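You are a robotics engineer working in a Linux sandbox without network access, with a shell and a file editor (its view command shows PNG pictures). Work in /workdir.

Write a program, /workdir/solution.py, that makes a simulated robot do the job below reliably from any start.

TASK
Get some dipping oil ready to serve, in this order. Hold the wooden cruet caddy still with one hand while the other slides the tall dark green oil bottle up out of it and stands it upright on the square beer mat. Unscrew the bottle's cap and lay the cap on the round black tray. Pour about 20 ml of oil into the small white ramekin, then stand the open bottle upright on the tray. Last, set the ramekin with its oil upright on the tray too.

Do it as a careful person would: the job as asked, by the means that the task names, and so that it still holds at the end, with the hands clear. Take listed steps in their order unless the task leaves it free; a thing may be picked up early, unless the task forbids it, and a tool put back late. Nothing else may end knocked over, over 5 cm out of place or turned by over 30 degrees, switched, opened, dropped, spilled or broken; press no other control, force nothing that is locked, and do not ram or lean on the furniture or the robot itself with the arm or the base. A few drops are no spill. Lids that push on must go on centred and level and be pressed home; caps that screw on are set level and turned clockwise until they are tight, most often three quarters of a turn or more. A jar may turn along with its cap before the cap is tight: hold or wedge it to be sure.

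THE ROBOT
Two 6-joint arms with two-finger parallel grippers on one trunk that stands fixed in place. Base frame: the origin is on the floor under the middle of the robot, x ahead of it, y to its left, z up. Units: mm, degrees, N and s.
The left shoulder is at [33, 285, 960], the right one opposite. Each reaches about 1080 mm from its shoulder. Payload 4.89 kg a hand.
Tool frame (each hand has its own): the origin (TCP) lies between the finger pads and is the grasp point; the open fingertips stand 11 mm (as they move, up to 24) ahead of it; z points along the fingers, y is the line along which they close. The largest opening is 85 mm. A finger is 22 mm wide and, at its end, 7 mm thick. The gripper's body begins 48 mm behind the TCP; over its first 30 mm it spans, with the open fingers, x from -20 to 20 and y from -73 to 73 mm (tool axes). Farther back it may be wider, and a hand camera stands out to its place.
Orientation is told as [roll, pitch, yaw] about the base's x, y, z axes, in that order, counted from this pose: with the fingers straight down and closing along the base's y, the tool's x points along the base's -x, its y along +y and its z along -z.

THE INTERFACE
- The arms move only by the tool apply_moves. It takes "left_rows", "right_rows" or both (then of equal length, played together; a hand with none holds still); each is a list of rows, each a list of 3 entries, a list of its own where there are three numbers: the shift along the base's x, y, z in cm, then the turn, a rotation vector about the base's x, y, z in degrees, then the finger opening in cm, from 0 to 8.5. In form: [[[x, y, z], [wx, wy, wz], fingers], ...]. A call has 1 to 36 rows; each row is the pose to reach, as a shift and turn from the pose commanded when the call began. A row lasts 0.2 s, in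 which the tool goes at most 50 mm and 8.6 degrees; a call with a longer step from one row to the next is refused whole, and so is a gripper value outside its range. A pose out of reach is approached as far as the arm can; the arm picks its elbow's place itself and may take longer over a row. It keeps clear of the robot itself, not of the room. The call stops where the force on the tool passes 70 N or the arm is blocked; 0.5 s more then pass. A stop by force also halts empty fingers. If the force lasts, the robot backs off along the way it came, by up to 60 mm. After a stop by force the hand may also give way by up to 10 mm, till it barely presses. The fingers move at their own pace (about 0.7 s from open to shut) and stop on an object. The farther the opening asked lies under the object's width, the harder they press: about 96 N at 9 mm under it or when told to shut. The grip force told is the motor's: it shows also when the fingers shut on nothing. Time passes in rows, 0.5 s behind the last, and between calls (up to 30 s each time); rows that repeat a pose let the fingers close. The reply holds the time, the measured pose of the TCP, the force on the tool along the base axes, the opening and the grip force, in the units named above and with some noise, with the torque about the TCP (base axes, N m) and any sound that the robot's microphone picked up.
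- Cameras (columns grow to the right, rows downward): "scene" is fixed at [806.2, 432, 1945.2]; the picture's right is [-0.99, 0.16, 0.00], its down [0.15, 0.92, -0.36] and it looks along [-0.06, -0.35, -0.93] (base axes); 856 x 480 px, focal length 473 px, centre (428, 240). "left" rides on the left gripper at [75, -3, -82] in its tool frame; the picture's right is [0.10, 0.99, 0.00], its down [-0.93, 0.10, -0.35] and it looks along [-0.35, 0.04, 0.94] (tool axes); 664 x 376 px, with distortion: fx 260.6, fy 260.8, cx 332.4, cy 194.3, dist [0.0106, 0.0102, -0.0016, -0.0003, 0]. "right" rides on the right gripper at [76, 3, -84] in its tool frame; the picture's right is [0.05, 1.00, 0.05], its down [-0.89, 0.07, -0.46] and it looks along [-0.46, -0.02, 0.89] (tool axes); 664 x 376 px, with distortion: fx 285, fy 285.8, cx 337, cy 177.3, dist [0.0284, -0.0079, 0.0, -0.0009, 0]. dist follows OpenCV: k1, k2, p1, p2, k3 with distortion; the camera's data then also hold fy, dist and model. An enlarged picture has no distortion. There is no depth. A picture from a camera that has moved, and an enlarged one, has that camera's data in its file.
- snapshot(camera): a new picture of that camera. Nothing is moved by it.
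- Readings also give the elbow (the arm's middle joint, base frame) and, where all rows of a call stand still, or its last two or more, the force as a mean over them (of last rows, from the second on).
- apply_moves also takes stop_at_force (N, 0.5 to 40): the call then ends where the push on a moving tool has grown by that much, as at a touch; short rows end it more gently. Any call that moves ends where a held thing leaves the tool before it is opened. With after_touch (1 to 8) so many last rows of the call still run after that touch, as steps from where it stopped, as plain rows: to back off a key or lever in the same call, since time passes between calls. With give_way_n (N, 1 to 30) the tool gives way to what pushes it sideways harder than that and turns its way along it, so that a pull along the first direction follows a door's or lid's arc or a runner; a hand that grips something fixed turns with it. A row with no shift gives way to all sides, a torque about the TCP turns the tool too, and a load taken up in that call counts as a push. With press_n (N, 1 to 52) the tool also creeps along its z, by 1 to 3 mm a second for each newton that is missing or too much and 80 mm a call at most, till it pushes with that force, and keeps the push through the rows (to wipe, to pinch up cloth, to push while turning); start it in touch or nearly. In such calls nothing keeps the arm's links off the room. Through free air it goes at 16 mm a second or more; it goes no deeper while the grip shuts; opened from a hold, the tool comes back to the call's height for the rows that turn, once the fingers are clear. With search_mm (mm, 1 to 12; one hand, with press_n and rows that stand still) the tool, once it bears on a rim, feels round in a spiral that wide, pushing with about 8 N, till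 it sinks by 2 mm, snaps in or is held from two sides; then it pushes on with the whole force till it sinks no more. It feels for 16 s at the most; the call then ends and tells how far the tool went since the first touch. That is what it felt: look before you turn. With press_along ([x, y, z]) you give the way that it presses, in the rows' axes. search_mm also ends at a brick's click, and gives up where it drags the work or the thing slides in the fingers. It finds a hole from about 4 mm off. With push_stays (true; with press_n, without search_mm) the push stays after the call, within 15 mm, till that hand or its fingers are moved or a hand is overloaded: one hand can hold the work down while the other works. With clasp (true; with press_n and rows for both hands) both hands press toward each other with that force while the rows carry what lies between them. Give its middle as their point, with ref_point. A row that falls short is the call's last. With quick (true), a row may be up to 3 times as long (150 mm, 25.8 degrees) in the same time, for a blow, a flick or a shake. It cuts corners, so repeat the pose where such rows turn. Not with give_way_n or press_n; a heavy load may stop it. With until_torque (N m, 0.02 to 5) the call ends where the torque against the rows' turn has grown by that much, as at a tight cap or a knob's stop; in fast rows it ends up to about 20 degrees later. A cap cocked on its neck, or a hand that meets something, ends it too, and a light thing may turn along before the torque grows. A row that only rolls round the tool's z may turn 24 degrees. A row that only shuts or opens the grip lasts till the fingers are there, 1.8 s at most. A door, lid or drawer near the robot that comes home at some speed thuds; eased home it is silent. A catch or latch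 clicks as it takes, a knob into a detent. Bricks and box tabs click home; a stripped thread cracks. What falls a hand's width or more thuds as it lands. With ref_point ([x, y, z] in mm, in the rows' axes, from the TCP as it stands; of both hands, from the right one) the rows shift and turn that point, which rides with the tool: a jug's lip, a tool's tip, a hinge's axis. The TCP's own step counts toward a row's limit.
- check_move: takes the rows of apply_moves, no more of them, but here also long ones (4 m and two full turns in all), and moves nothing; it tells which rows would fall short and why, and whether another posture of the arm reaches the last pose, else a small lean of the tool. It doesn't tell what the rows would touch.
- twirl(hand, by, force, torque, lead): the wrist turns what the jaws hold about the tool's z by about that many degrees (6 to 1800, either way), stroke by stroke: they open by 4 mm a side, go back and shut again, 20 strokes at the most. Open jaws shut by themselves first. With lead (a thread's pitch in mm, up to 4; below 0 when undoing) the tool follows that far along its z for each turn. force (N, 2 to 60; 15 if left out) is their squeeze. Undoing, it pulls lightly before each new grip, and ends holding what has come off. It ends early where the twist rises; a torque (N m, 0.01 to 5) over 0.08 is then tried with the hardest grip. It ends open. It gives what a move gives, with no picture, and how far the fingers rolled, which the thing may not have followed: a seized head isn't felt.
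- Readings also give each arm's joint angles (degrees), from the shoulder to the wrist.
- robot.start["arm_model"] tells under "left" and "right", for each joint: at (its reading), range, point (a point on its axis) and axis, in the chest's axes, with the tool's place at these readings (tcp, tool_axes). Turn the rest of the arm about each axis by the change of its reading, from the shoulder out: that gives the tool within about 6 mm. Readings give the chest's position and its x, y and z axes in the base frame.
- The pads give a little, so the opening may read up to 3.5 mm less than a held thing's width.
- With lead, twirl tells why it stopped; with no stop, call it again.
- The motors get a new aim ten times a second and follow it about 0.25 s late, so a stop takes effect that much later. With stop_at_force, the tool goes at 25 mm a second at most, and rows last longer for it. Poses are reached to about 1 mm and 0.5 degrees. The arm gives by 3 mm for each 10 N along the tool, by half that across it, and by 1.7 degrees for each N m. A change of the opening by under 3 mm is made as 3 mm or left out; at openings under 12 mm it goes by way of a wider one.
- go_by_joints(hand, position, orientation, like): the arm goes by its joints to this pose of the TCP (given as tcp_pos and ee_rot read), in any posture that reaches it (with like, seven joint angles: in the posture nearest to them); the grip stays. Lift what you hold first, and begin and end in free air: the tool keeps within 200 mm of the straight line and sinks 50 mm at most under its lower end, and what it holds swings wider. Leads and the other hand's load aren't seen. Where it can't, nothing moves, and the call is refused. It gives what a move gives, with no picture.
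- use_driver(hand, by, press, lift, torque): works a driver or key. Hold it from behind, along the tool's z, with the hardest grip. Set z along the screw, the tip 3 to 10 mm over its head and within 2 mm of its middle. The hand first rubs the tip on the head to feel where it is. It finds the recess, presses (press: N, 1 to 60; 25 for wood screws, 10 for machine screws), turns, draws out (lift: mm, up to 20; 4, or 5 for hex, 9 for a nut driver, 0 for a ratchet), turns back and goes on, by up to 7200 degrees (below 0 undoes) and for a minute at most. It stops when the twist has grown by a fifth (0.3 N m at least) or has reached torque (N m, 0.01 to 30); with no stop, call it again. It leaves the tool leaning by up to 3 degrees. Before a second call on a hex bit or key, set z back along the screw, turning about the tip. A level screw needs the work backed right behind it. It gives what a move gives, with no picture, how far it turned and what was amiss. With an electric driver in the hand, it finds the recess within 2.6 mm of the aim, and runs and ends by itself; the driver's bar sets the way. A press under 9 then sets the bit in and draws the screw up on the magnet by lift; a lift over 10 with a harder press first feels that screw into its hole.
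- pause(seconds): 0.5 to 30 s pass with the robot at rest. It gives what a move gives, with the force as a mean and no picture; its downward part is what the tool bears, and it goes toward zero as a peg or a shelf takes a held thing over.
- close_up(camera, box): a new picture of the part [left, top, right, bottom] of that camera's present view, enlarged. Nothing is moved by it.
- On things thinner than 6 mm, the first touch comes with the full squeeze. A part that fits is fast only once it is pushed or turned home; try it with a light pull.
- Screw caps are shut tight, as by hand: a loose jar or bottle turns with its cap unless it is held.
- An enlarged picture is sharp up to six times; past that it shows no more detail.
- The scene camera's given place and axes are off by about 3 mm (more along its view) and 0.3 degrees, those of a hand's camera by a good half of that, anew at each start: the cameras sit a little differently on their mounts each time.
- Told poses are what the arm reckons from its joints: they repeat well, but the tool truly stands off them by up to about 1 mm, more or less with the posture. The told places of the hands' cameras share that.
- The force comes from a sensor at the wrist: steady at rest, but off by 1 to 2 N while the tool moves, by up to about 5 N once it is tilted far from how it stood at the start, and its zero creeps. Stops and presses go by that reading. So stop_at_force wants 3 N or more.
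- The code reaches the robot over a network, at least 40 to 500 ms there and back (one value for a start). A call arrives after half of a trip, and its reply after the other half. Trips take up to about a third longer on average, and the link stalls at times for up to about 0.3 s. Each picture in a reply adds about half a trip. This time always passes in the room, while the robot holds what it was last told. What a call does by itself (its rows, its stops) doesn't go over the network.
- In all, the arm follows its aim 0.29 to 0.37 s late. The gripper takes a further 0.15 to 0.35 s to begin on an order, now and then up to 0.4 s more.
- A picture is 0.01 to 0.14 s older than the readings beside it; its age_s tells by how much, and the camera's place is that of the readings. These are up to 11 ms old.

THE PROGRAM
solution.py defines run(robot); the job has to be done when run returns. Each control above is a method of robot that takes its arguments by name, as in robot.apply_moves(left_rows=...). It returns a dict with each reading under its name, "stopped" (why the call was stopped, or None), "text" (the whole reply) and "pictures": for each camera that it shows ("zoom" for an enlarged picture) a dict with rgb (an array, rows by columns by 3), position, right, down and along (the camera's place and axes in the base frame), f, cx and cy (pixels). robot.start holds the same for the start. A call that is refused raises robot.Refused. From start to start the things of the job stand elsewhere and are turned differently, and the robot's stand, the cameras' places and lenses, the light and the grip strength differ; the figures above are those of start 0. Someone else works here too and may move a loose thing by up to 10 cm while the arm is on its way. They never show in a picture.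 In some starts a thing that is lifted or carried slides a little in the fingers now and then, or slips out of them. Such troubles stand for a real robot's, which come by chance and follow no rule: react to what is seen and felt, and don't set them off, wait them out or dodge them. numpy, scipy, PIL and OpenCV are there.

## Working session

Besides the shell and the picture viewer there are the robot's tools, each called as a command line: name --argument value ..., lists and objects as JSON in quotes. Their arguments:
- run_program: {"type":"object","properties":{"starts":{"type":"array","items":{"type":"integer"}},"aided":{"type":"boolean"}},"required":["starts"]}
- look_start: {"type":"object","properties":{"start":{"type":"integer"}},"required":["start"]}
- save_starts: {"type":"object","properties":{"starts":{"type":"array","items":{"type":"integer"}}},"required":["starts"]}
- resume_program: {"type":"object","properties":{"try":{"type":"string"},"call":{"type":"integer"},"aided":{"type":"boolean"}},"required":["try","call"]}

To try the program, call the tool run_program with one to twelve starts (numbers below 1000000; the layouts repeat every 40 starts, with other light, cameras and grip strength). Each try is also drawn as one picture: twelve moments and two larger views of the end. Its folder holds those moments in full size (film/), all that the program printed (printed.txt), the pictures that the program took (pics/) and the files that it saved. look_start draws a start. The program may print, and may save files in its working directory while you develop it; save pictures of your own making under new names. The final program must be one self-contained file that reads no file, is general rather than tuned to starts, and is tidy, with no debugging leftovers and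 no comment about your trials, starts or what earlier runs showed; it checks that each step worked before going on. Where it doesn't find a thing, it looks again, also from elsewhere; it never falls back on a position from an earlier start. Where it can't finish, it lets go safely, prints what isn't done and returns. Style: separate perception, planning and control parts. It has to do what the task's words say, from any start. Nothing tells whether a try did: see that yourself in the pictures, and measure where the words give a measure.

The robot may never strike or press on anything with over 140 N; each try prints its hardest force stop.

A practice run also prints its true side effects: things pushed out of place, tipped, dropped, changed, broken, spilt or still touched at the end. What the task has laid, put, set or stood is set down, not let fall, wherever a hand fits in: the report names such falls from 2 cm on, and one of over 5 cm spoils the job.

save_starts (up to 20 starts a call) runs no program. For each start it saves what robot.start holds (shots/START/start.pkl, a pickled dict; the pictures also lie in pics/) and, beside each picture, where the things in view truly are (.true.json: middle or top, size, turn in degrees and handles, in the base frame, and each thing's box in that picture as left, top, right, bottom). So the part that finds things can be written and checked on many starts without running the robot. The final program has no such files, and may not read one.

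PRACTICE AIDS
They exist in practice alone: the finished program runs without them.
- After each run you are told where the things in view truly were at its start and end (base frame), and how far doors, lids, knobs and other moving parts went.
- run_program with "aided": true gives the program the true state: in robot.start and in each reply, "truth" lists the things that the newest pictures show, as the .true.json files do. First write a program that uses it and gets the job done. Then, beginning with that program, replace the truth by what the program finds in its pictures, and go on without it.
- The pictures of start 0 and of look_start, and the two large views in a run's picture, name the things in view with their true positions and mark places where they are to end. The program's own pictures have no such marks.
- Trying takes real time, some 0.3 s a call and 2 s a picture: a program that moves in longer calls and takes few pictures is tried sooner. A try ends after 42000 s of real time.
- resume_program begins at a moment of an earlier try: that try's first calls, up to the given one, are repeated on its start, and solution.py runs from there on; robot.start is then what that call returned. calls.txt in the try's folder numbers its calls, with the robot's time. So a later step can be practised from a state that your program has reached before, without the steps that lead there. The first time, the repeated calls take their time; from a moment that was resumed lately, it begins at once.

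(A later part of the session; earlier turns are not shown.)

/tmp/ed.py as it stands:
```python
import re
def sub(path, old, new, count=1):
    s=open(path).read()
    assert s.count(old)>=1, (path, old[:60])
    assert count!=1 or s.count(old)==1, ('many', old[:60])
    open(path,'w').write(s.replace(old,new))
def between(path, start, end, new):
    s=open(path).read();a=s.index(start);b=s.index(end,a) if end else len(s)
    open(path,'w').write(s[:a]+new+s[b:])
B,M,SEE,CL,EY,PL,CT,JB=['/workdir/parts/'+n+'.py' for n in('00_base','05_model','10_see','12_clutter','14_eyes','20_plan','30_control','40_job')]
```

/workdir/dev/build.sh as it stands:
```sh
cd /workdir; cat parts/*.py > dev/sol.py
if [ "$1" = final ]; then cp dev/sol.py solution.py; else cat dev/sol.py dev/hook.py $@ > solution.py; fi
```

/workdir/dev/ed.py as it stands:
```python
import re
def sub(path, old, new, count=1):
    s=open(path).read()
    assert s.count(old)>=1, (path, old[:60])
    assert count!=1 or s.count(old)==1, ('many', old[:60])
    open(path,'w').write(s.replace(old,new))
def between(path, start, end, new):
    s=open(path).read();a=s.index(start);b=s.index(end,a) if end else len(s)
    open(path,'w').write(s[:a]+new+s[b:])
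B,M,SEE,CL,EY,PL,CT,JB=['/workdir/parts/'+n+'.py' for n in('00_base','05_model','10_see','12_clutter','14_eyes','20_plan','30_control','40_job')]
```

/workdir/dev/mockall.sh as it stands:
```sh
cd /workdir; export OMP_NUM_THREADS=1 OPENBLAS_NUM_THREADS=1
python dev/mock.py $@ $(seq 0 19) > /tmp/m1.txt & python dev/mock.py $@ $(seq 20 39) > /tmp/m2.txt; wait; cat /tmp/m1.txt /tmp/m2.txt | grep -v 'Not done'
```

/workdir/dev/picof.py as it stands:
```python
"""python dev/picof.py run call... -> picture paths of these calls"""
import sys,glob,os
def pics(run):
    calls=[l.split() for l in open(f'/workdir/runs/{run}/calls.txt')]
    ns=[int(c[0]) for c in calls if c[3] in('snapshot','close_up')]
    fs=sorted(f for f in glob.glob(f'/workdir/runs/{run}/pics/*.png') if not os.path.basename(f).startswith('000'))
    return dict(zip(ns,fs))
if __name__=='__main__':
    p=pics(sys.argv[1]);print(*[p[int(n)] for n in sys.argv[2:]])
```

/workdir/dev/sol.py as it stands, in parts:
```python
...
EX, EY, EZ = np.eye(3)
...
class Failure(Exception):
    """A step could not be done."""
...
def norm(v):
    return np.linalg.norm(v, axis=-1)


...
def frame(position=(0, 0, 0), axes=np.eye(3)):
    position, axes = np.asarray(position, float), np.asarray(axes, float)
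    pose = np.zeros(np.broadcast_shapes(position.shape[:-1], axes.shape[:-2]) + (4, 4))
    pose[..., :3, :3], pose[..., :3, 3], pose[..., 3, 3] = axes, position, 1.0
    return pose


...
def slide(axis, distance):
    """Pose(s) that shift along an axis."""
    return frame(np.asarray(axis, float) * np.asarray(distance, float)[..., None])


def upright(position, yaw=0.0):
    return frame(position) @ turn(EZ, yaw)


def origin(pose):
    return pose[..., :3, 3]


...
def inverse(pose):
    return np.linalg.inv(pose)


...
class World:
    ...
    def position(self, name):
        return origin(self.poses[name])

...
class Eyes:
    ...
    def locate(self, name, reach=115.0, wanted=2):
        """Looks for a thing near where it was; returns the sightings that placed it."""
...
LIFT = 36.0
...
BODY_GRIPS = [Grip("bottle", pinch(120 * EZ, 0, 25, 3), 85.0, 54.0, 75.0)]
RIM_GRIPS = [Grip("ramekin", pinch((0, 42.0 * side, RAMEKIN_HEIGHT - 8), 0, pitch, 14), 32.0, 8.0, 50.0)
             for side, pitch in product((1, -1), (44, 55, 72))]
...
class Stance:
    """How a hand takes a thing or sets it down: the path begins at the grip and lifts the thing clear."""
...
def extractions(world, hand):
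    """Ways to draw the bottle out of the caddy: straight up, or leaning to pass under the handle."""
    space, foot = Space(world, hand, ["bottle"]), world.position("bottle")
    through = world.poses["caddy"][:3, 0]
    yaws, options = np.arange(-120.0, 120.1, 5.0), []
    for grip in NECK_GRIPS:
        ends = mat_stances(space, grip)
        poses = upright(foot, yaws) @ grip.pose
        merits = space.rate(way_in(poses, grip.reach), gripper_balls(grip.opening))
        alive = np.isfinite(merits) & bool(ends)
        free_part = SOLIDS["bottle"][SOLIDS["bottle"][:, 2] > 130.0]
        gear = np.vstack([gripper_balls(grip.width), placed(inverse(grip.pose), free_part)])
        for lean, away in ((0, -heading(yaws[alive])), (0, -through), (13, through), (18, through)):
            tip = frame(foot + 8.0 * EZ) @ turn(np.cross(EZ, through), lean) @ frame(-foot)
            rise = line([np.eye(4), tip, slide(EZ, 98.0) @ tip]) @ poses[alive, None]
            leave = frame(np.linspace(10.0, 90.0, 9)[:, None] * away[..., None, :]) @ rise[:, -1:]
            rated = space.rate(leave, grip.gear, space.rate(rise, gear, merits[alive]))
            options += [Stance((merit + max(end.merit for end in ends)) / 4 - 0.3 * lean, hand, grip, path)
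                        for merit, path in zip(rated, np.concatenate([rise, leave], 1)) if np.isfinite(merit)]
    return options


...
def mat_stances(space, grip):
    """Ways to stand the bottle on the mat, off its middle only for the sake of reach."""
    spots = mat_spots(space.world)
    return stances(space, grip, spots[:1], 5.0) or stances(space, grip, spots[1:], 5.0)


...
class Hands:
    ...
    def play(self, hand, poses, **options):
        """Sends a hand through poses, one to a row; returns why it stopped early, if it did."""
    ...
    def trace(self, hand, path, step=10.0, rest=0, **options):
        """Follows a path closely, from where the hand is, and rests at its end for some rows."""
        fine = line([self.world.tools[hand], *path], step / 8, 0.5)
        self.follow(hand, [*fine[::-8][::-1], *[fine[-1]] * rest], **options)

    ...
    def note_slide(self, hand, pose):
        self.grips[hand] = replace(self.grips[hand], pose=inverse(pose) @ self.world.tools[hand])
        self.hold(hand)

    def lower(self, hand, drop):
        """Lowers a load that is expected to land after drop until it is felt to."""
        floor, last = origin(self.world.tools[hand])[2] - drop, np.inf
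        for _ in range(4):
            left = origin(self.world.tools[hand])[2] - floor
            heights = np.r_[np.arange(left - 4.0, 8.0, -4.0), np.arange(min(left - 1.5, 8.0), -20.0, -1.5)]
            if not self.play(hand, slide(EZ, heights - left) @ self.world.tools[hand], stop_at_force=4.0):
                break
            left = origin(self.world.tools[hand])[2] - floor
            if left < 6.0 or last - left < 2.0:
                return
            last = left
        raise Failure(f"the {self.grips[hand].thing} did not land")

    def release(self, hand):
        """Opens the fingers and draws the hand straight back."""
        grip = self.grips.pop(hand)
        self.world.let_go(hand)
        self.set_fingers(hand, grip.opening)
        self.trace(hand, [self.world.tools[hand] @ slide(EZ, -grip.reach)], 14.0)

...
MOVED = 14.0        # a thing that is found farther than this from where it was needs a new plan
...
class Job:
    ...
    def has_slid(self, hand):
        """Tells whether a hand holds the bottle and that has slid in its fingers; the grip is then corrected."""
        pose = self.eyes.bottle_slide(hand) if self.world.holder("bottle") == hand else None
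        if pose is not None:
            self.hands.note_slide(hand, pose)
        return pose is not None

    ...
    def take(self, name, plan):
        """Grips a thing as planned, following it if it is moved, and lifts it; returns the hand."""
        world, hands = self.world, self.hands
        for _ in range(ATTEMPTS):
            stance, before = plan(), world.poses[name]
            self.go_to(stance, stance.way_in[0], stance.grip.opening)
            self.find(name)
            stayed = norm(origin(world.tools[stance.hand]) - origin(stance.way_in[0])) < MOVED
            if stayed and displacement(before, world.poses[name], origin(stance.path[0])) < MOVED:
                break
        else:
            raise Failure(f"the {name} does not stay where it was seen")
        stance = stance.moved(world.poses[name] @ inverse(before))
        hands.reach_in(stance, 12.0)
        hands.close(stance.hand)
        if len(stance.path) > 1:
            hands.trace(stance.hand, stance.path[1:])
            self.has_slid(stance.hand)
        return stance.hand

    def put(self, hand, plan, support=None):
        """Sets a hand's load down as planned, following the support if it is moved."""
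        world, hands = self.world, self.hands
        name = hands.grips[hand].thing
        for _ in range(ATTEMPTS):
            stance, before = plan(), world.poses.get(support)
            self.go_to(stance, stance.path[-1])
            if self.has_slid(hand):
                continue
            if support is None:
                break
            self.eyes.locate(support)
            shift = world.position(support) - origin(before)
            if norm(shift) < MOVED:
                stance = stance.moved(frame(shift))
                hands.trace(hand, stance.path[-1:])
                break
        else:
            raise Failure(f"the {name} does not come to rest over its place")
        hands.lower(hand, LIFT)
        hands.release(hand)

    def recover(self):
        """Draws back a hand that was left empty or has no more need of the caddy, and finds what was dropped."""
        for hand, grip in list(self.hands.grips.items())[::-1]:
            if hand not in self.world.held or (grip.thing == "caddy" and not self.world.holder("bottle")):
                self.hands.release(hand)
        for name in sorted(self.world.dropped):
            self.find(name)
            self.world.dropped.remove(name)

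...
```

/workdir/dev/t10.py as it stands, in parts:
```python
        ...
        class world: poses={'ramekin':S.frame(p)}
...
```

```bash
cd /workdir && python - <<'E'
import sys;sys.path.insert(0,'dev')
from ed import *
sub(JB,'''        if len(stance.path) > 1:
            hands.trace(stance.hand, stance.path[1:])
            self.has_slid(stance.hand)
        return stance.hand
''','''        self.lift(stance)
        return stance.hand

    def lift(self, stance):
        """Follows a stance's path, making up for a slide in the fingers before the load goes sideways."""
        hands, hand, heights = self.hands, stance.hand, origin(stance.path)[:, 2]
        top = np.argmax(heights > heights.max() - 1.0)
        if top > 0:
            hands.trace(hand, stance.path[1:top + 1])
        if self.has_slid(hand):
            hands.trace(hand, stance.path[top:] @ inverse(stance.grip.pose) @ hands.grips[hand].pose, stop_at_force=12.0)
        elif top < len(heights) - 1:
            hands.trace(hand, stance.path[top + 1:])
''')
between(JB,'            if support is None:\n                break','    def recover','''            if support:
                self.eyes.locate(support)
                shift = world.position(support) - origin(before)
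                if norm(shift) > MOVED:
                    continue
                hands.trace(hand, frame(shift) @ stance.path[-1:])
            if hands.lower(hand, LIFT) < 8.0 or not self.has_slid(hand):
                return hands.release(hand)
        raise Failure(f"the {name} does not come to rest over its place")

''')
between(CT,'    def lower(','    def release','''    def lower(self, hand, drop):
        """Lowers a load that is expected to land after drop until it is felt to; returns how much sooner it did."""
        name, floor, last = self.grips[hand].thing, origin(self.world.tools[hand])[2] - drop, np.inf
        for _ in range(4):
            left = origin(self.world.tools[hand])[2] - floor
            heights = np.r_[np.arange(left - 4.0, 8.0, -4.0), np.arange(min(left - 1.5, 8.0), -32.0, -1.5)]
            if not self.play(hand, slide(EZ, heights - left) @ self.world.tools[hand], stop_at_force=4.0):
                break
            left = origin(self.world.tools[hand])[2] - floor
            if left < 6.0 or last - left < 2.0:
                self.note_slide(hand, slide(EZ, -left) @ self.world.poses[name])
                return left
            last = left
        raise Failure(f"the {name} did not land")

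''')
sub(PL,'''            options += [Stance((merit + max(end.merit for end in ends)) / 4 - 0.3 * lean, hand, grip, path)
''','''            options += [Stance((merit + max(end.merit for end in ends)) / 4 + safety - 0.3 * lean, hand, grip, path)
''')
sub(PL,'''        ends = mat_stances(space, grip)
        poses = upright(foot''','''        ends = mat_stances(space, grip)
        safety = 0.1 * (origin(grip.pose)[2] - 255.0)      # the collar ends a slide
        poses = upright(foot''')
sub(PL,'RAMEKIN_HEIGHT - 8), 0, pitch','RAMEKIN_HEIGHT - 10), 0, pitch')
E
sh dev/build.sh; python dev/replay.py 013_start{43,44,46,49,51,54,62,64,69,73,76} | cut -c1-200; sh dev/mockall.sh | cut -c1-220
```

```text
013_start43 [np.float64(3.1), np.float64(3.1), np.float64(3.9), np.float64(3.1), np.float64(0.8)] {}
013_start44 [np.float64(1.6), np.float64(1.8), np.float64(5.8), np.float64(2.1), np.float64(1.4)] {}
013_start46 [np.float64(2.8), np.float64(2.9), np.float64(8.2), np.float64(2.7), np.float64(2.2)] {}
013_start49 [np.float64(3.1), np.float64(3.0), np.float64(3.0), np.float64(3.3), np.float64(1.8)] {'menu left panel': ([576.0, 87.0, 893.0], [588.0, 37.0, 747.0], 41.0)}
013_start51 [np.float64(5.4), np.float64(3.0), np.float64(4.3), np.float64(4.6), np.float64(1.4)] {}
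013_start54 [np.float64(1.0), np.float64(2.9), np.float64(4.3), np.float64(3.9), np.float64(2.1)] {}
013_start62 [np.float64(1.1), np.float64(1.6), np.float64(0.5), np.float64(1.2), np.float64(3.5)] {}
013_start64 [np.float64(2.1), np.float64(1.8), np.float64(1.6), np.float64(2.0), np.float64(2.1)] {}
013_start69 [np.float64(2.3), np.float64(1.6), np.float64(5.8), np.float64(4.6), np.float64(3.0)] {}
013_start73 [np.float64(1.5), np.float64(2.6), np.float64(3.0), np.float64(1.8), np.float64(1.7)] {}
013_start76 [np.float64(4.5), np.float64(0.6), np.float64(7.0), np.float64(1.5), np.float64(2.1)] {}
 0 cpu2 sim35 L+cad(48) m41 lean0 R+bot(24) R-(49) Traceback (most recent call last):
  File "/workdir/dev/mock.py", line 64, in go
    try: S.run(R)
         ~~~~~^^^
  File "/workdir/dev/sol.py", line 2077, in run
    while steps and job.attempt(*steps[0]):
                    ~~~~~~~~~~~^^^^^^^^^^^
  File "/workdir/dev/sol.py", line 2060, in attempt
    step()
    ~~~~^^
  File "/workdir/dev/sol.py", line 1962, in bottle_to_mat
    self.put(hand, lambda: best(mat_stances(Space(world, hand), hands.grips[hand]), "reach the mat"), "mat")
    ~~~~~~~~^^^^^^^^^^^^^^^^^^^^^^^^^^^^^^^^^^^^^^^^^^^^^^^^^^^^^^^^^^^^^^^^^^^^^^^^^^^^^^^^^^^^^^^^^^^^^^^^
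  File "/workdir/dev/sol.py", line 1864, in put
    if hands.lower(hand, LIFT) < 8.0 or not self.has_slid(hand):
       ^^^^^^^^^^^^^^^^^^^^^^^^^^^^^
TypeError: '<' not supported between instances of 'NoneType' and 'float'

 1 cpu1 sim34 L+cad(49) m39 lean0 R+bot(31) R-(50) Traceback (most recent call last):
  File "/workdir/dev/mock.py", line 64, in go
    try: S.run(R)
         ~~~~~^^^
  File "/workdir/dev/sol.py", line 2077, in run
    while steps and job.attempt(*steps[0]):
                    ~~~~~~~~~~~^^^^^^^^^^^
  File "/workdir/dev/sol.py", line 2060, in attempt
    step()
    ~~~~^^
  File "/workdir/dev/sol.py", line 1962, in bottle_to_mat
    self.put(hand, lambda: best(mat_stances(Space(world, hand), hands.grips[hand]), "reach the mat"), "mat")
    ~~~~~~~~^^^^^^^^^^^^^^^^^^^^^^^^^^^^^^^^^^^^^^^^^^^^^^^^^^^^^^^^^^^^^^^^^^^^^^^^^^^^^^^^^^^^^^^^^^^^^^^^
  File "/workdir/dev/sol.py", line 1864, in put
    if hands.lower(hand, LIFT) < 8.0 or not self.has_slid(hand):
       ^^^^^^^^^^^^^^^^^^^^^^^^^^^^^
TypeError: '<' not supported between instances of 'NoneType' and 'float'

 2 cpu2 sim34 L+cad(51) m44 lean0 R+bot(40) R-(53) Traceback (most recent call last):
  File "/workdir/dev/mock.py", line 64, in go
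    try: S.run(R)
         ~~~~~^^^
  File "/workdir/dev/sol.py", line 2077, in run
    while steps and job.attempt(*steps[0]):
                    ~~~~~~~~~~~^^^^^^^^^^^
  File "/workdir/dev/sol.py", line 2060, in attempt
    step()
    ~~~~^^
  File "/workdir/dev/sol.py", line 1962, in bottle_to_mat
    self.put(hand, lambda: best(mat_stances(Space(world, hand), hands.grips[hand]), "reach the mat"), "mat")
    ~~~~~~~~^^^^^^^^^^^^^^^^^^^^^^^^^^^^^^^^^^^^^^^^^^^^^^^^^^^^^^^^^^^^^^^^^^^^^^^^^^^^^^^^^^^^^^^^^^^^^^^^
  File "/workdir/dev/sol.py", line 1864, in put
    if hands.lower(hand, LIFT) < 8.0 or not self.has_slid(hand):
       ^^^^^^^^^^^^^^^^^^^^^^^^^^^^^
TypeError: '<' not supported between instances of 'NoneType' and 'float'

 3 cpu3 sim39 R+cad(34) m43 lean0 L+bot(50) HIGH292/4 L-(25) Traceback (most recent call last):
  File "/workdir/dev/mock.py", line 64, in go
    try: S.run(R)
         ~~~~~^^^
  File "/workdir/dev/sol.py", line 2077, in run
    while steps and job.attempt(*steps[0]):
                    ~~~~~~~~~~~^^^^^^^^^^^
  File "/workdir/dev/sol.py", line 2060, in attempt
    step()
    ~~~~^^
  File "/workdir/dev/sol.py", line 1962, in bottle_to_mat
    self.put(hand, lambda: best(mat_stances(Space(world, hand), hands.grips[hand]), "reach the mat"), "mat")
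    ~~~~~~~~^^^^^^^^^^^^^^^^^^^^^^^^^^^^^^^^^^^^^^^^^^^^^^^^^^^^^^^^^^^^^^^^^^^^^^^^^^^^^^^^^^^^^^^^^^^^^^^^
  File "/workdir/dev/sol.py", line 1864, in put
    if hands.lower(hand, LIFT) < 8.0 or not self.has_slid(hand):
       ^^^^^^^^^^^^^^^^^^^^^^^^^^^^^
TypeError: '<' not supported between instances of 'NoneType' and 'float'

 4 cpu4 sim47 SLIDE(35,0) L+cad(53) L+cad(39) m35 lean0 R+bot(16) R-(32) Traceback (most recent call last):
  File "/workdir/dev/mock.py", line 64, in go
    try: S.run(R)
         ~~~~~^^^
  File "/workdir/dev/sol.py", line 2077, in run
    while steps and job.attempt(*steps[0]):
                    ~~~~~~~~~~~^^^^^^^^^^^
  File "/workdir/dev/sol.py", line 2060, in attempt
    step()
    ~~~~^^
  File "/workdir/dev/sol.py", line 1962, in bottle_to_mat
    self.put(hand, lambda: best(mat_stances(Space(world, hand), hands.grips[hand]), "reach the mat"), "mat")
    ~~~~~~~~^^^^^^^^^^^^^^^^^^^^^^^^^^^^^^^^^^^^^^^^^^^^^^^^^^^^^^^^^^^^^^^^^^^^^^^^^^^^^^^^^^^^^^^^^^^^^^^^
  File "/workdir/dev/sol.py", line 1864, in put
    if hands.lower(hand, LIFT) < 8.0 or not self.has_slid(hand):
       ^^^^^^^^^^^^^^^^^^^^^^^^^^^^^
TypeError: '<' not supported between instances of 'NoneType' and 'float'

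 5 cpu3 sim34 L+cad(8) m46 lean0 R+bot(43) R-(50) Traceback (most recent call last):
  File "/workdir/dev/mock.py", line 64, in go
    try: S.run(R)
         ~~~~~^^^
  File "/workdir/dev/sol.py", line 2077, in run
    while steps and job.attempt(*steps[0]):
                    ~~~~~~~~~~~^^^^^^^^^^^
  File "/workdir/dev/sol.py", line 2060, in attempt
    step()
    ~~~~^^
  File "/workdir/dev/sol.py", line 1962, in bottle_to_mat
    self.put(hand, lambda: best(mat_stances(Space(world, hand), hands.grips[hand]), "reach the mat"), "mat")
    ~~~~~~~~^^^^^^^^^^^^^^^^^^^^^^^^^^^^^^^^^^^^^^^^^^^^^^^^^^^^^^^^^^^^^^^^^^^^^^^^^^^^^^^^^^^^^^^^^^^^^^^^
  File "/workdir/dev/sol.py", line 1864, in put
    if hands.lower(hand, LIFT) < 8.0 or not self.has_slid(hand):
       ^^^^^^^^^^^^^^^^^^^^^^^^^^^^^
TypeError: '<' not supported between instances of 'NoneType' and 'float'

 6 cpu3 sim36 L+cad(53) m33 lean18 R+bot(31) R-(47) Traceback (most recent call last):
  File "/workdir/dev/mock.py", line 64, in go
    try: S.run(R)
         ~~~~~^^^
  File "/workdir/dev/sol.py", line 2077, in run
    while steps and job.attempt(*steps[0]):
                    ~~~~~~~~~~~^^^^^^^^^^^
  File "/workdir/dev/sol.py", line 2060, in attempt
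    step()
    ~~~~^^
  File "/workdir/dev/sol.py", line 1962, in bottle_to_mat
    self.put(hand, lambda: best(mat_stances(Space(world, hand), hands.grips[hand]), "reach the mat"), "mat")
    ~~~~~~~~^^^^^^^^^^^^^^^^^^^^^^^^^^^^^^^^^^^^^^^^^^^^^^^^^^^^^^^^^^^^^^^^^^^^^^^^^^^^^^^^^^^^^^^^^^^^^^^^
  File "/workdir/dev/sol.py", line 1864, in put
    if hands.lower(hand, LIFT) < 8.0 or not self.has_slid(hand):
       ^^^^^^^^^^^^^^^^^^^^^^^^^^^^^
TypeError: '<' not supported between instances of 'NoneType' and 'float'

 7 cpu5 sim33 L+cad(48) m43 lean0 R+bot(52) R-(53) Traceback (most recent call last):
  File "/workdir/dev/mock.py", line 64, in go
    try: S.run(R)
         ~~~~~^^^
  File "/workdir/dev/sol.py", line 2077, in run
    while steps and job.attempt(*steps[0]):
                    ~~~~~~~~~~~^^^^^^^^^^^
  File "/workdir/dev/sol.py", line 2060, in attempt
    step()
    ~~~~^^
  File "/workdir/dev/sol.py", line 1962, in bottle_to_mat
    self.put(hand, lambda: best(mat_stances(Space(world, hand), hands.grips[hand]), "reach the mat"), "mat")
    ~~~~~~~~^^^^^^^^^^^^^^^^^^^^^^^^^^^^^^^^^^^^^^^^^^^^^^^^^^^^^^^^^^^^^^^^^^^^^^^^^^^^^^^^^^^^^^^^^^^^^^^^
  File "/workdir/dev/sol.py", line 1864, in put
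    if hands.lower(hand, LIFT) < 8.0 or not self.has_slid(hand):
       ^^^^^^^^^^^^^^^^^^^^^^^^^^^^^
TypeError: '<' not supported between instances of 'NoneType' and 'float'

 8 cpu4 sim34 L+cad(49) m43 lean0 R+bot(45) R-(49) Traceback (most recent call last):
  File "/workdir/dev/mock.py", line 64, in go
    try: S.run(R)
         ~~~~~^^^
  File "/workdir/dev/sol.py", line 2077, in run
    while steps and job.attempt(*steps[0]):
                    ~~~~~~~~~~~^^^^^^^^^^^
  File "/workdir/dev/sol.py", line 2060, in attempt
    step()
    ~~~~^^
  File "/workdir/dev/sol.py", line 1962, in bottle_to_mat
    self.put(hand, lambda: best(mat_stances(Space(world, hand), hands.grips[hand]), "reach the mat"), "mat")
    ~~~~~~~~^^^^^^^^^^^^^^^^^^^^^^^^^^^^^^^^^^^^^^^^^^^^^^^^^^^^^^^^^^^^^^^^^^^^^^^^^^^^^^^^^^^^^^^^^^^^^^^^
  File "/workdir/dev/sol.py", line 1864, in put
    if hands.lower(hand, LIFT) < 8.0 or not self.has_slid(hand):
       ^^^^^^^^^^^^^^^^^^^^^^^^^^^^^
TypeError: '<' not supported between instances of 'NoneType' and 'float'

 9 cpu3 sim35 R+cad(9) m45 lean0 L+bot(60) L-(36) Traceback (most recent call last):
  File "/workdir/dev/mock.py", line 64, in go
    try: S.run(R)
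         ~~~~~^^^
  File "/workdir/dev/sol.py", line 2077, in run
    while steps and job.attempt(*steps[0]):
                    ~~~~~~~~~~~^^^^^^^^^^^
  File "/workdir/dev/sol.py", line 2060, in attempt
    step()
    ~~~~^^
  File "/workdir/dev/sol.py", line 1962, in bottle_to_mat
    self.put(hand, lambda: best(mat_stances(Space(world, hand), hands.grips[hand]), "reach the mat"), "mat")
    ~~~~~~~~^^^^^^^^^^^^^^^^^^^^^^^^^^^^^^^^^^^^^^^^^^^^^^^^^^^^^^^^^^^^^^^^^^^^^^^^^^^^^^^^^^^^^^^^^^^^^^^^
  File "/workdir/dev/sol.py", line 1864, in put
    if hands.lower(hand, LIFT) < 8.0 or not self.has_slid(hand):
       ^^^^^^^^^^^^^^^^^^^^^^^^^^^^^
TypeError: '<' not supported between instances of 'NoneType' and 'float'

10 cpu3 sim33 L+cad(48) m45 lean0 R+bot(43) R-(46) Traceback (most recent call last):
  File "/workdir/dev/mock.py", line 64, in go
    try: S.run(R)
         ~~~~~^^^
  File "/workdir/dev/sol.py", line 2077, in run
    while steps and job.attempt(*steps[0]):
                    ~~~~~~~~~~~^^^^^^^^^^^
  File "/workdir/dev/sol.py", line 2060, in attempt
    step()
    ~~~~^^
  File "/workdir/dev/sol.py", line 1962, in bottle_to_mat
    self.put(hand, lambda: best(mat_stances(Space(world, hand), hands.grips[hand]), "reach the mat"), "mat")
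    ~~~~~~~~^^^^^^^^^^^^^^^^^^^^^^^^^^^^^^^^^^^^^^^^^^^^^^^^^^^^^^^^^^^^^^^^^^^^^^^^^^^^^^^^^^^^^^^^^^^^^^^^
  File "/workdir/dev/sol.py", line 1864, in put
    if hands.lower(hand, LIFT) < 8.0 or not self.has_slid(hand):
       ^^^^^^^^^^^^^^^^^^^^^^^^^^^^^
TypeError: '<' not supported between instances of 'NoneType' and 'float'

11 cpu2 sim38 L+cad(51) m24 lean13 R+bot(8) R-(49) Traceback (most recent call last):
  File "/workdir/dev/mock.py", line 64, in go
    try: S.run(R)
         ~~~~~^^^
  File "/workdir/dev/sol.py", line 2077, in run
    while steps and job.attempt(*steps[0]):
                    ~~~~~~~~~~~^^^^^^^^^^^
  File "/workdir/dev/sol.py", line 2060, in attempt
    step()
    ~~~~^^
  File "/workdir/dev/sol.py", line 1962, in bottle_to_mat
    self.put(hand, lambda: best(mat_stances(Space(world, hand), hands.grips[hand]), "reach the mat"), "mat")
    ~~~~~~~~^^^^^^^^^^^^^^^^^^^^^^^^^^^^^^^^^^^^^^^^^^^^^^^^^^^^^^^^^^^^^^^^^^^^^^^^^^^^^^^^^^^^^^^^^^^^^^^^
  File "/workdir/dev/sol.py", line 1864, in put
    if hands.lower(hand, LIFT) < 8.0 or not self.has_slid(hand):
       ^^^^^^^^^^^^^^^^^^^^^^^^^^^^^
TypeError: '<' not supported between instances of 'NoneType' and 'float'

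12 cpu4 sim37 L+cad(48) m37 lean18 R+bot(34) R-(56) Traceback (most recent call last):
  File "/workdir/dev/mock.py", line 64, in go
    try: S.run(R)
         ~~~~~^^^
  File "/workdir/dev/sol.py", line 2077, in run
    while steps and job.attempt(*steps[0]):
                    ~~~~~~~~~~~^^^^^^^^^^^
  File "/workdir/dev/sol.py", line 2060, in attempt
    step()
    ~~~~^^
  File "/workdir/dev/sol.py", line 1962, in bottle_to_mat
    self.put(hand, lambda: best(mat_stances(Space(world, hand), hands.grips[hand]), "reach the mat"), "mat")
    ~~~~~~~~^^^^^^^^^^^^^^^^^^^^^^^^^^^^^^^^^^^^^^^^^^^^^^^^^^^^^^^^^^^^^^^^^^^^^^^^^^^^^^^^^^^^^^^^^^^^^^^^
  File "/workdir/dev/sol.py", line 1864, in put
    if hands.lower(hand, LIFT) < 8.0 or not self.has_slid(hand):
       ^^^^^^^^^^^^^^^^^^^^^^^^^^^^^
TypeError: '<' not supported between instances of 'NoneType' and 'float'

13 cpu3 sim35 L+cad(49) m41 lean0 R+bot(29) R-(48) Traceback (most recent call last):
  File "/workdir/dev/mock.py", line 64, in go
    try: S.run(R)
         ~~~~~^^^
  File "/workdir/dev/sol.py", line 2077, in run
    while steps and job.attempt(*steps[0]):
                    ~~~~~~~~~~~^^^^^^^^^^^
  File "/workdir/dev/sol.py", line 2060, in attempt
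    step()
    ~~~~^^
  File "/workdir/dev/sol.py", line 1962, in bottle_to_mat
    self.put(hand, lambda: best(mat_stances(Space(world, hand), hands.grips[hand]), "reach the mat"), "mat")
    ~~~~~~~~^^^^^^^^^^^^^^^^^^^^^^^^^^^^^^^^^^^^^^^^^^^^^^^^^^^^^^^^^^^^^^^^^^^^^^^^^^^^^^^^^^^^^^^^^^^^^^^^
  File "/workdir/dev/sol.py", line 1864, in put
    if hands.lower(hand, LIFT) < 8.0 or not self.has_slid(hand):
       ^^^^^^^^^^^^^^^^^^^^^^^^^^^^^
TypeError: '<' not supported between instances of 'NoneType' and 'float'

14 cpu4 sim36 L+cad(58) m34 lean0 R+bot(9) R-(53) Traceback (most recent call last):
  File "/workdir/dev/mock.py", line 64, in go
    try: S.run(R)
         ~~~~~^^^
  File "/workdir/dev/sol.py", line 2077, in run
    while steps and job.attempt(*steps[0]):
                    ~~~~~~~~~~~^^^^^^^^^^^
  File "/workdir/dev/sol.py", line 2060, in attempt
    step()
    ~~~~^^
  File "/workdir/dev/sol.py", line 1962, in bottle_to_mat
    self.put(hand, lambda: best(mat_stances(Space(world, hand), hands.grips[hand]), "reach the mat"), "mat")
    ~~~~~~~~^^^^^^^^^^^^^^^^^^^^^^^^^^^^^^^^^^^^^^^^^^^^^^^^^^^^^^^^^^^^^^^^^^^^^^^^^^^^^^^^^^^^^^^^^^^^^^^^
  File "/workdir/dev/sol.py", line 1864, in put
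    if hands.lower(hand, LIFT) < 8.0 or not self.has_slid(hand):
       ^^^^^^^^^^^^^^^^^^^^^^^^^^^^^
TypeError: '<' not supported between instances of 'NoneType' and 'float'

15 cpu3 sim35 L+cad(52) m43 lean0 R+bot(34) R-(45) Traceback (most recent call last):
  File "/workdir/dev/mock.py", line 64, in go
    try: S.run(R)
         ~~~~~^^^
  File "/workdir/dev/sol.py", line 2077, in run
    while steps and job.attempt(*steps[0]):
                    ~~~~~~~~~~~^^^^^^^^^^^
  File "/workdir/dev/sol.py", line 2060, in attempt
    step()
    ~~~~^^
  File "/workdir/dev/sol.py", line 1962, in bottle_to_mat
    self.put(hand, lambda: best(mat_stances(Space(world, hand), hands.grips[hand]), "reach the mat"), "mat")
    ~~~~~~~~^^^^^^^^^^^^^^^^^^^^^^^^^^^^^^^^^^^^^^^^^^^^^^^^^^^^^^^^^^^^^^^^^^^^^^^^^^^^^^^^^^^^^^^^^^^^^^^^
< truncated lines 295-426 >
...+cad(54) m28 lean13 R+bot(15) R-(50) Traceback (most recent call last):
  File "/workdir/dev/mock.py", line 64, in go
    try: S.run(R)
         ~~~~~^^^
  File "/workdir/dev/sol.py", line 2077, in run
    while steps and job.attempt(*steps[0]):
                    ~~~~~~~~~~~^^^^^^^^^^^
  File "/workdir/dev/sol.py", line 2060, in attempt
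    step()
    ~~~~^^
  File "/workdir/dev/sol.py", line 1962, in bottle_to_mat
    self.put(hand, lambda: best(mat_stances(Space(world, hand), hands.grips[hand]), "reach the mat"), "mat")
    ~~~~~~~~^^^^^^^^^^^^^^^^^^^^^^^^^^^^^^^^^^^^^^^^^^^^^^^^^^^^^^^^^^^^^^^^^^^^^^^^^^^^^^^^^^^^^^^^^^^^^^^^
  File "/workdir/dev/sol.py", line 1864, in put
    if hands.lower(hand, LIFT) < 8.0 or not self.has_slid(hand):
       ^^^^^^^^^^^^^^^^^^^^^^^^^^^^^
TypeError: '<' not supported between instances of 'NoneType' and 'float'

24 cpu89 sim55 SLIDE(70,-30) L+cad(48) R+cad(14) m42 lean0 L+bot(18) L-(52) Traceback (most recent call last):
  File "/workdir/dev/mock.py", line 64, in go
    try: S.run(R)
         ~~~~~^^^
  File "/workdir/dev/sol.py", line 2077, in run
    while steps and job.attempt(*steps[0]):
                    ~~~~~~~~~~~^^^^^^^^^^^
  File "/workdir/dev/sol.py", line 2060, in attempt
    step()
    ~~~~^^
  File "/workdir/dev/sol.py", line 1962, in bottle_to_mat
    self.put(hand, lambda: best(mat_stances(Space(world, hand), hands.grips[hand]), "reach the mat"), "mat")
    ~~~~~~~~^^^^^^^^^^^^^^^^^^^^^^^^^^^^^^^^^^^^^^^^^^^^^^^^^^^^^^^^^^^^^^^^^^^^^^^^^^^^^^^^^^^^^^^^^^^^^^^^
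  File "/workdir/dev/sol.py", line 1864, in put
    if hands.lower(hand, LIFT) < 8.0 or not self.has_slid(hand):
       ^^^^^^^^^^^^^^^^^^^^^^^^^^^^^
TypeError: '<' not supported between instances of 'NoneType' and 'float'

25 cpu2 sim35 L+cad(8) m41 lean0 R+bot(42) R-(48) Traceback (most recent call last):
  File "/workdir/dev/mock.py", line 64, in go
    try: S.run(R)
         ~~~~~^^^
  File "/workdir/dev/sol.py", line 2077, in run
    while steps and job.attempt(*steps[0]):
                    ~~~~~~~~~~~^^^^^^^^^^^
  File "/workdir/dev/sol.py", line 2060, in attempt
    step()
    ~~~~^^
  File "/workdir/dev/sol.py", line 1962, in bottle_to_mat
    self.put(hand, lambda: best(mat_stances(Space(world, hand), hands.grips[hand]), "reach the mat"), "mat")
    ~~~~~~~~^^^^^^^^^^^^^^^^^^^^^^^^^^^^^^^^^^^^^^^^^^^^^^^^^^^^^^^^^^^^^^^^^^^^^^^^^^^^^^^^^^^^^^^^^^^^^^^^
  File "/workdir/dev/sol.py", line 1864, in put
    if hands.lower(hand, LIFT) < 8.0 or not self.has_slid(hand):
       ^^^^^^^^^^^^^^^^^^^^^^^^^^^^^
TypeError: '<' not supported between instances of 'NoneType' and 'float'

26 cpu2 sim35 L+cad(51) m40 lean0 R+bot(21) R-(51) Traceback (most recent call last):
  File "/workdir/dev/mock.py", line 64, in go
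    try: S.run(R)
         ~~~~~^^^
  File "/workdir/dev/sol.py", line 2077, in run
    while steps and job.attempt(*steps[0]):
                    ~~~~~~~~~~~^^^^^^^^^^^
  File "/workdir/dev/sol.py", line 2060, in attempt
    step()
    ~~~~^^
  File "/workdir/dev/sol.py", line 1962, in bottle_to_mat
    self.put(hand, lambda: best(mat_stances(Space(world, hand), hands.grips[hand]), "reach the mat"), "mat")
    ~~~~~~~~^^^^^^^^^^^^^^^^^^^^^^^^^^^^^^^^^^^^^^^^^^^^^^^^^^^^^^^^^^^^^^^^^^^^^^^^^^^^^^^^^^^^^^^^^^^^^^^^
  File "/workdir/dev/sol.py", line 1864, in put
    if hands.lower(hand, LIFT) < 8.0 or not self.has_slid(hand):
       ^^^^^^^^^^^^^^^^^^^^^^^^^^^^^
TypeError: '<' not supported between instances of 'NoneType' and 'float'

27 cpu3 sim37 L+cad(52) m36 lean18 R+bot(52) R-(52) Traceback (most recent call last):
  File "/workdir/dev/mock.py", line 64, in go
    try: S.run(R)
         ~~~~~^^^
  File "/workdir/dev/sol.py", line 2077, in run
    while steps and job.attempt(*steps[0]):
                    ~~~~~~~~~~~^^^^^^^^^^^
  File "/workdir/dev/sol.py", line 2060, in attempt
    step()
    ~~~~^^
  File "/workdir/dev/sol.py", line 1962, in bottle_to_mat
    self.put(hand, lambda: best(mat_stances(Space(world, hand), hands.grips[hand]), "reach the mat"), "mat")
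    ~~~~~~~~^^^^^^^^^^^^^^^^^^^^^^^^^^^^^^^^^^^^^^^^^^^^^^^^^^^^^^^^^^^^^^^^^^^^^^^^^^^^^^^^^^^^^^^^^^^^^^^^
  File "/workdir/dev/sol.py", line 1864, in put
    if hands.lower(hand, LIFT) < 8.0 or not self.has_slid(hand):
       ^^^^^^^^^^^^^^^^^^^^^^^^^^^^^
TypeError: '<' not supported between instances of 'NoneType' and 'float'

28 cpu7 sim34 L+cad(35) m47 lean0 R+bot(50) R-(49) Traceback (most recent call last):
  File "/workdir/dev/mock.py", line 64, in go
    try: S.run(R)
         ~~~~~^^^
  File "/workdir/dev/sol.py", line 2077, in run
    while steps and job.attempt(*steps[0]):
                    ~~~~~~~~~~~^^^^^^^^^^^
  File "/workdir/dev/sol.py", line 2060, in attempt
    step()
    ~~~~^^
  File "/workdir/dev/sol.py", line 1962, in bottle_to_mat
    self.put(hand, lambda: best(mat_stances(Space(world, hand), hands.grips[hand]), "reach the mat"), "mat")
    ~~~~~~~~^^^^^^^^^^^^^^^^^^^^^^^^^^^^^^^^^^^^^^^^^^^^^^^^^^^^^^^^^^^^^^^^^^^^^^^^^^^^^^^^^^^^^^^^^^^^^^^^
  File "/workdir/dev/sol.py", line 1864, in put
    if hands.lower(hand, LIFT) < 8.0 or not self.has_slid(hand):
       ^^^^^^^^^^^^^^^^^^^^^^^^^^^^^
TypeError: '<' not supported between instances of 'NoneType' and 'float'

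29 cpu20 sim53 SLIDE(35,-15) L+cad(65) R+cad(17) m42 lean0 L+bot(16) L-(47) Traceback (most recent call last):
  File "/workdir/dev/mock.py", line 64, in go
    try: S.run(R)
         ~~~~~^^^
  File "/workdir/dev/sol.py", line 2077, in run
    while steps and job.attempt(*steps[0]):
                    ~~~~~~~~~~~^^^^^^^^^^^
  File "/workdir/dev/sol.py", line 2060, in attempt
    step()
    ~~~~^^
  File "/workdir/dev/sol.py", line 1962, in bottle_to_mat
    self.put(hand, lambda: best(mat_stances(Space(world, hand), hands.grips[hand]), "reach the mat"), "mat")
    ~~~~~~~~^^^^^^^^^^^^^^^^^^^^^^^^^^^^^^^^^^^^^^^^^^^^^^^^^^^^^^^^^^^^^^^^^^^^^^^^^^^^^^^^^^^^^^^^^^^^^^^^
  File "/workdir/dev/sol.py", line 1864, in put
    if hands.lower(hand, LIFT) < 8.0 or not self.has_slid(hand):
       ^^^^^^^^^^^^^^^^^^^^^^^^^^^^^
TypeError: '<' not supported between instances of 'NoneType' and 'float'

30 cpu3 sim40 L+cad(35) m41 lean0 R+bot(22) HIGH258/6 R-(49) Traceback (most recent call last):
  File "/workdir/dev/mock.py", line 64, in go
    try: S.run(R)
         ~~~~~^^^
  File "/workdir/dev/sol.py", line 2077, in run
    while steps and job.attempt(*steps[0]):
                    ~~~~~~~~~~~^^^^^^^^^^^
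  File "/workdir/dev/sol.py", line 2060, in attempt
    step()
    ~~~~^^
  File "/workdir/dev/sol.py", line 1962, in bottle_to_mat
    self.put(hand, lambda: best(mat_stances(Space(world, hand), hands.grips[hand]), "reach the mat"), "mat")
    ~~~~~~~~^^^^^^^^^^^^^^^^^^^^^^^^^^^^^^^^^^^^^^^^^^^^^^^^^^^^^^^^^^^^^^^^^^^^^^^^^^^^^^^^^^^^^^^^^^^^^^^^
  File "/workdir/dev/sol.py", line 1864, in put
    if hands.lower(hand, LIFT) < 8.0 or not self.has_slid(hand):
       ^^^^^^^^^^^^^^^^^^^^^^^^^^^^^
TypeError: '<' not supported between instances of 'NoneType' and 'float'

31 cpu2 sim33 L+cad(50) m38 lean0 R+bot(19) R-(50) Traceback (most recent call last):
  File "/workdir/dev/mock.py", line 64, in go
    try: S.run(R)
         ~~~~~^^^
  File "/workdir/dev/sol.py", line 2077, in run
    while steps and job.attempt(*steps[0]):
                    ~~~~~~~~~~~^^^^^^^^^^^
  File "/workdir/dev/sol.py", line 2060, in attempt
    step()
    ~~~~^^
  File "/workdir/dev/sol.py", line 1962, in bottle_to_mat
    self.put(hand, lambda: best(mat_stances(Space(world, hand), hands.grips[hand]), "reach the mat"), "mat")
    ~~~~~~~~^^^^^^^^^^^^^^^^^^^^^^^^^^^^^^^^^^^^^^^^^^^^^^^^^^^^^^^^^^^^^^^^^^^^^^^^^^^^^^^^^^^^^^^^^^^^^^^^
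  File "/workdir/dev/sol.py", line 1864, in put
    if hands.lower(hand, LIFT) < 8.0 or not self.has_slid(hand):
       ^^^^^^^^^^^^^^^^^^^^^^^^^^^^^
TypeError: '<' not supported between instances of 'NoneType' and 'float'

32 cpu4 sim34 L+cad(48) m46 lean0 R+bot(55) R-(44) Traceback (most recent call last):
  File "/workdir/dev/mock.py", line 64, in go
    try: S.run(R)
         ~~~~~^^^
  File "/workdir/dev/sol.py", line 2077, in run
    while steps and job.attempt(*steps[0]):
                    ~~~~~~~~~~~^^^^^^^^^^^
  File "/workdir/dev/sol.py", line 2060, in attempt
    step()
    ~~~~^^
  File "/workdir/dev/sol.py", line 1962, in bottle_to_mat
    self.put(hand, lambda: best(mat_stances(Space(world, hand), hands.grips[hand]), "reach the mat"), "mat")
    ~~~~~~~~^^^^^^^^^^^^^^^^^^^^^^^^^^^^^^^^^^^^^^^^^^^^^^^^^^^^^^^^^^^^^^^^^^^^^^^^^^^^^^^^^^^^^^^^^^^^^^^^
  File "/workdir/dev/sol.py", line 1864, in put
    if hands.lower(hand, LIFT) < 8.0 or not self.has_slid(hand):
       ^^^^^^^^^^^^^^^^^^^^^^^^^^^^^
TypeError: '<' not supported between instances of 'NoneType' and 'float'

33 cpu10 sim52 SLIDE(35,30) L+cad(25) L+cad(51) m35 lean18 R+bot(23) R-(48) Traceback (most recent call last):
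  File "/workdir/dev/mock.py", line 64, in go
    try: S.run(R)
         ~~~~~^^^
  File "/workdir/dev/sol.py", line 2077, in run
    while steps and job.attempt(*steps[0]):
                    ~~~~~~~~~~~^^^^^^^^^^^
  File "/workdir/dev/sol.py", line 2060, in attempt
    step()
    ~~~~^^
  File "/workdir/dev/sol.py", line 1962, in bottle_to_mat
    self.put(hand, lambda: best(mat_stances(Space(world, hand), hands.grips[hand]), "reach the mat"), "mat")
    ~~~~~~~~^^^^^^^^^^^^^^^^^^^^^^^^^^^^^^^^^^^^^^^^^^^^^^^^^^^^^^^^^^^^^^^^^^^^^^^^^^^^^^^^^^^^^^^^^^^^^^^^
  File "/workdir/dev/sol.py", line 1864, in put
    if hands.lower(hand, LIFT) < 8.0 or not self.has_slid(hand):
       ^^^^^^^^^^^^^^^^^^^^^^^^^^^^^
TypeError: '<' not supported between instances of 'NoneType' and 'float'

34 cpu2 sim34 L+cad(45) m45 lean0 R+bot(42) R-(26) Traceback (most recent call last):
  File "/workdir/dev/mock.py", line 64, in go
    try: S.run(R)
         ~~~~~^^^
  File "/workdir/dev/sol.py", line 2077, in run
    while steps and job.attempt(*steps[0]):
                    ~~~~~~~~~~~^^^^^^^^^^^
  File "/workdir/dev/sol.py", line 2060, in attempt
    step()
    ~~~~^^
  File "/workdir/dev/sol.py", line 1962, in bottle_to_mat
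    self.put(hand, lambda: best(mat_stances(Space(world, hand), hands.grips[hand]), "reach the mat"), "mat")
    ~~~~~~~~^^^^^^^^^^^^^^^^^^^^^^^^^^^^^^^^^^^^^^^^^^^^^^^^^^^^^^^^^^^^^^^^^^^^^^^^^^^^^^^^^^^^^^^^^^^^^^^^
  File "/workdir/dev/sol.py", line 1864, in put
    if hands.lower(hand, LIFT) < 8.0 or not self.has_slid(hand):
       ^^^^^^^^^^^^^^^^^^^^^^^^^^^^^
TypeError: '<' not supported between instances of 'NoneType' and 'float'

35 cpu4 sim36 L+cad(45) m35 lean18 R+bot(27) R-(56) Traceback (most recent call last):
  File "/workdir/dev/mock.py", line 64, in go
    try: S.run(R)
         ~~~~~^^^
  File "/workdir/dev/sol.py", line 2077, in run
    while steps and job.attempt(*steps[0]):
                    ~~~~~~~~~~~^^^^^^^^^^^
  File "/workdir/dev/sol.py", line 2060, in attempt
    step()
    ~~~~^^
  File "/workdir/dev/sol.py", line 1962, in bottle_to_mat
    self.put(hand, lambda: best(mat_stances(Space(world, hand), hands.grips[hand]), "reach the mat"), "mat")
    ~~~~~~~~^^^^^^^^^^^^^^^^^^^^^^^^^^^^^^^^^^^^^^^^^^^^^^^^^^^^^^^^^^^^^^^^^^^^^^^^^^^^^^^^^^^^^^^^^^^^^^^^
  File "/workdir/dev/sol.py", line 1864, in put
    if hands.lower(hand, LIFT) < 8.0 or not self.has_slid(hand):
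       ^^^^^^^^^^^^^^^^^^^^^^^^^^^^^
TypeError: '<' not supported between instances of 'NoneType' and 'float'

36 cpu1 sim38 L+cad(49) m20 lean13 R+bot(4) R-(8) Traceback (most recent call last):
  File "/workdir/dev/mock.py", line 64, in go
    try: S.run(R)
         ~~~~~^^^
  File "/workdir/dev/sol.py", line 2077, in run
    while steps and job.attempt(*steps[0]):
                    ~~~~~~~~~~~^^^^^^^^^^^
  File "/workdir/dev/sol.py", line 2060, in attempt
    step()
    ~~~~^^
  File "/workdir/dev/sol.py", line 1962, in bottle_to_mat
    self.put(hand, lambda: best(mat_stances(Space(world, hand), hands.grips[hand]), "reach the mat"), "mat")
    ~~~~~~~~^^^^^^^^^^^^^^^^^^^^^^^^^^^^^^^^^^^^^^^^^^^^^^^^^^^^^^^^^^^^^^^^^^^^^^^^^^^^^^^^^^^^^^^^^^^^^^^^
  File "/workdir/dev/sol.py", line 1864, in put
    if hands.lower(hand, LIFT) < 8.0 or not self.has_slid(hand):
       ^^^^^^^^^^^^^^^^^^^^^^^^^^^^^
TypeError: '<' not supported between instances of 'NoneType' and 'float'

37 cpu1 sim35 L+cad(48) m37 lean0 R+bot(18) R-(52) Traceback (most recent call last):
  File "/workdir/dev/mock.py", line 64, in go
    try: S.run(R)
         ~~~~~^^^
  File "/workdir/dev/sol.py", line 2077, in run
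    while steps and job.attempt(*steps[0]):
                    ~~~~~~~~~~~^^^^^^^^^^^
  File "/workdir/dev/sol.py", line 2060, in attempt
    step()
    ~~~~^^
  File "/workdir/dev/sol.py", line 1962, in bottle_to_mat
    self.put(hand, lambda: best(mat_stances(Space(world, hand), hands.grips[hand]), "reach the mat"), "mat")
    ~~~~~~~~^^^^^^^^^^^^^^^^^^^^^^^^^^^^^^^^^^^^^^^^^^^^^^^^^^^^^^^^^^^^^^^^^^^^^^^^^^^^^^^^^^^^^^^^^^^^^^^^
  File "/workdir/dev/sol.py", line 1864, in put
    if hands.lower(hand, LIFT) < 8.0 or not self.has_slid(hand):
       ^^^^^^^^^^^^^^^^^^^^^^^^^^^^^
TypeError: '<' not supported between instances of 'NoneType' and 'float'

38 cpu2 sim36 L+cad(18) m38 lean18 R+bot(43) R-(45) Traceback (most recent call last):
  File "/workdir/dev/mock.py", line 64, in go
    try: S.run(R)
         ~~~~~^^^
  File "/workdir/dev/sol.py", line 2077, in run
    while steps and job.attempt(*steps[0]):
                    ~~~~~~~~~~~^^^^^^^^^^^
  File "/workdir/dev/sol.py", line 2060, in attempt
    step()
    ~~~~^^
  File "/workdir/dev/sol.py", line 1962, in bottle_to_mat
    self.put(hand, lambda: best(mat_stances(Space(world, hand), hands.grips[hand]), "reach the mat"), "mat")
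    ~~~~~~~~^^^^^^^^^^^^^^^^^^^^^^^^^^^^^^^^^^^^^^^^^^^^^^^^^^^^^^^^^^^^^^^^^^^^^^^^^^^^^^^^^^^^^^^^^^^^^^^^
  File "/workdir/dev/sol.py", line 1864, in put
    if hands.lower(hand, LIFT) < 8.0 or not self.has_slid(hand):
       ^^^^^^^^^^^^^^^^^^^^^^^^^^^^^
TypeError: '<' not supported between instances of 'NoneType' and 'float'

39 cpu4 sim33 L+cad(48) m45 lean0 R+bot(35) R-(50) Traceback (most recent call last):
  File "/workdir/dev/mock.py", line 64, in go
    try: S.run(R)
         ~~~~~^^^
  File "/workdir/dev/sol.py", line 2077, in run
    while steps and job.attempt(*steps[0]):
                    ~~~~~~~~~~~^^^^^^^^^^^
  File "/workdir/dev/sol.py", line 2060, in attempt
    step()
    ~~~~^^
  File "/workdir/dev/sol.py", line 1962, in bottle_to_mat
    self.put(hand, lambda: best(mat_stances(Space(world, hand), hands.grips[hand]), "reach the mat"), "mat")
    ~~~~~~~~^^^^^^^^^^^^^^^^^^^^^^^^^^^^^^^^^^^^^^^^^^^^^^^^^^^^^^^^^^^^^^^^^^^^^^^^^^^^^^^^^^^^^^^^^^^^^^^^
  File "/workdir/dev/sol.py", line 1864, in put
    if hands.lower(hand, LIFT) < 8.0 or not self.has_slid(hand):
       ^^^^^^^^^^^^^^^^^^^^^^^^^^^^^
TypeError: '<' not supported between instances of 'NoneType' and 'float'
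```

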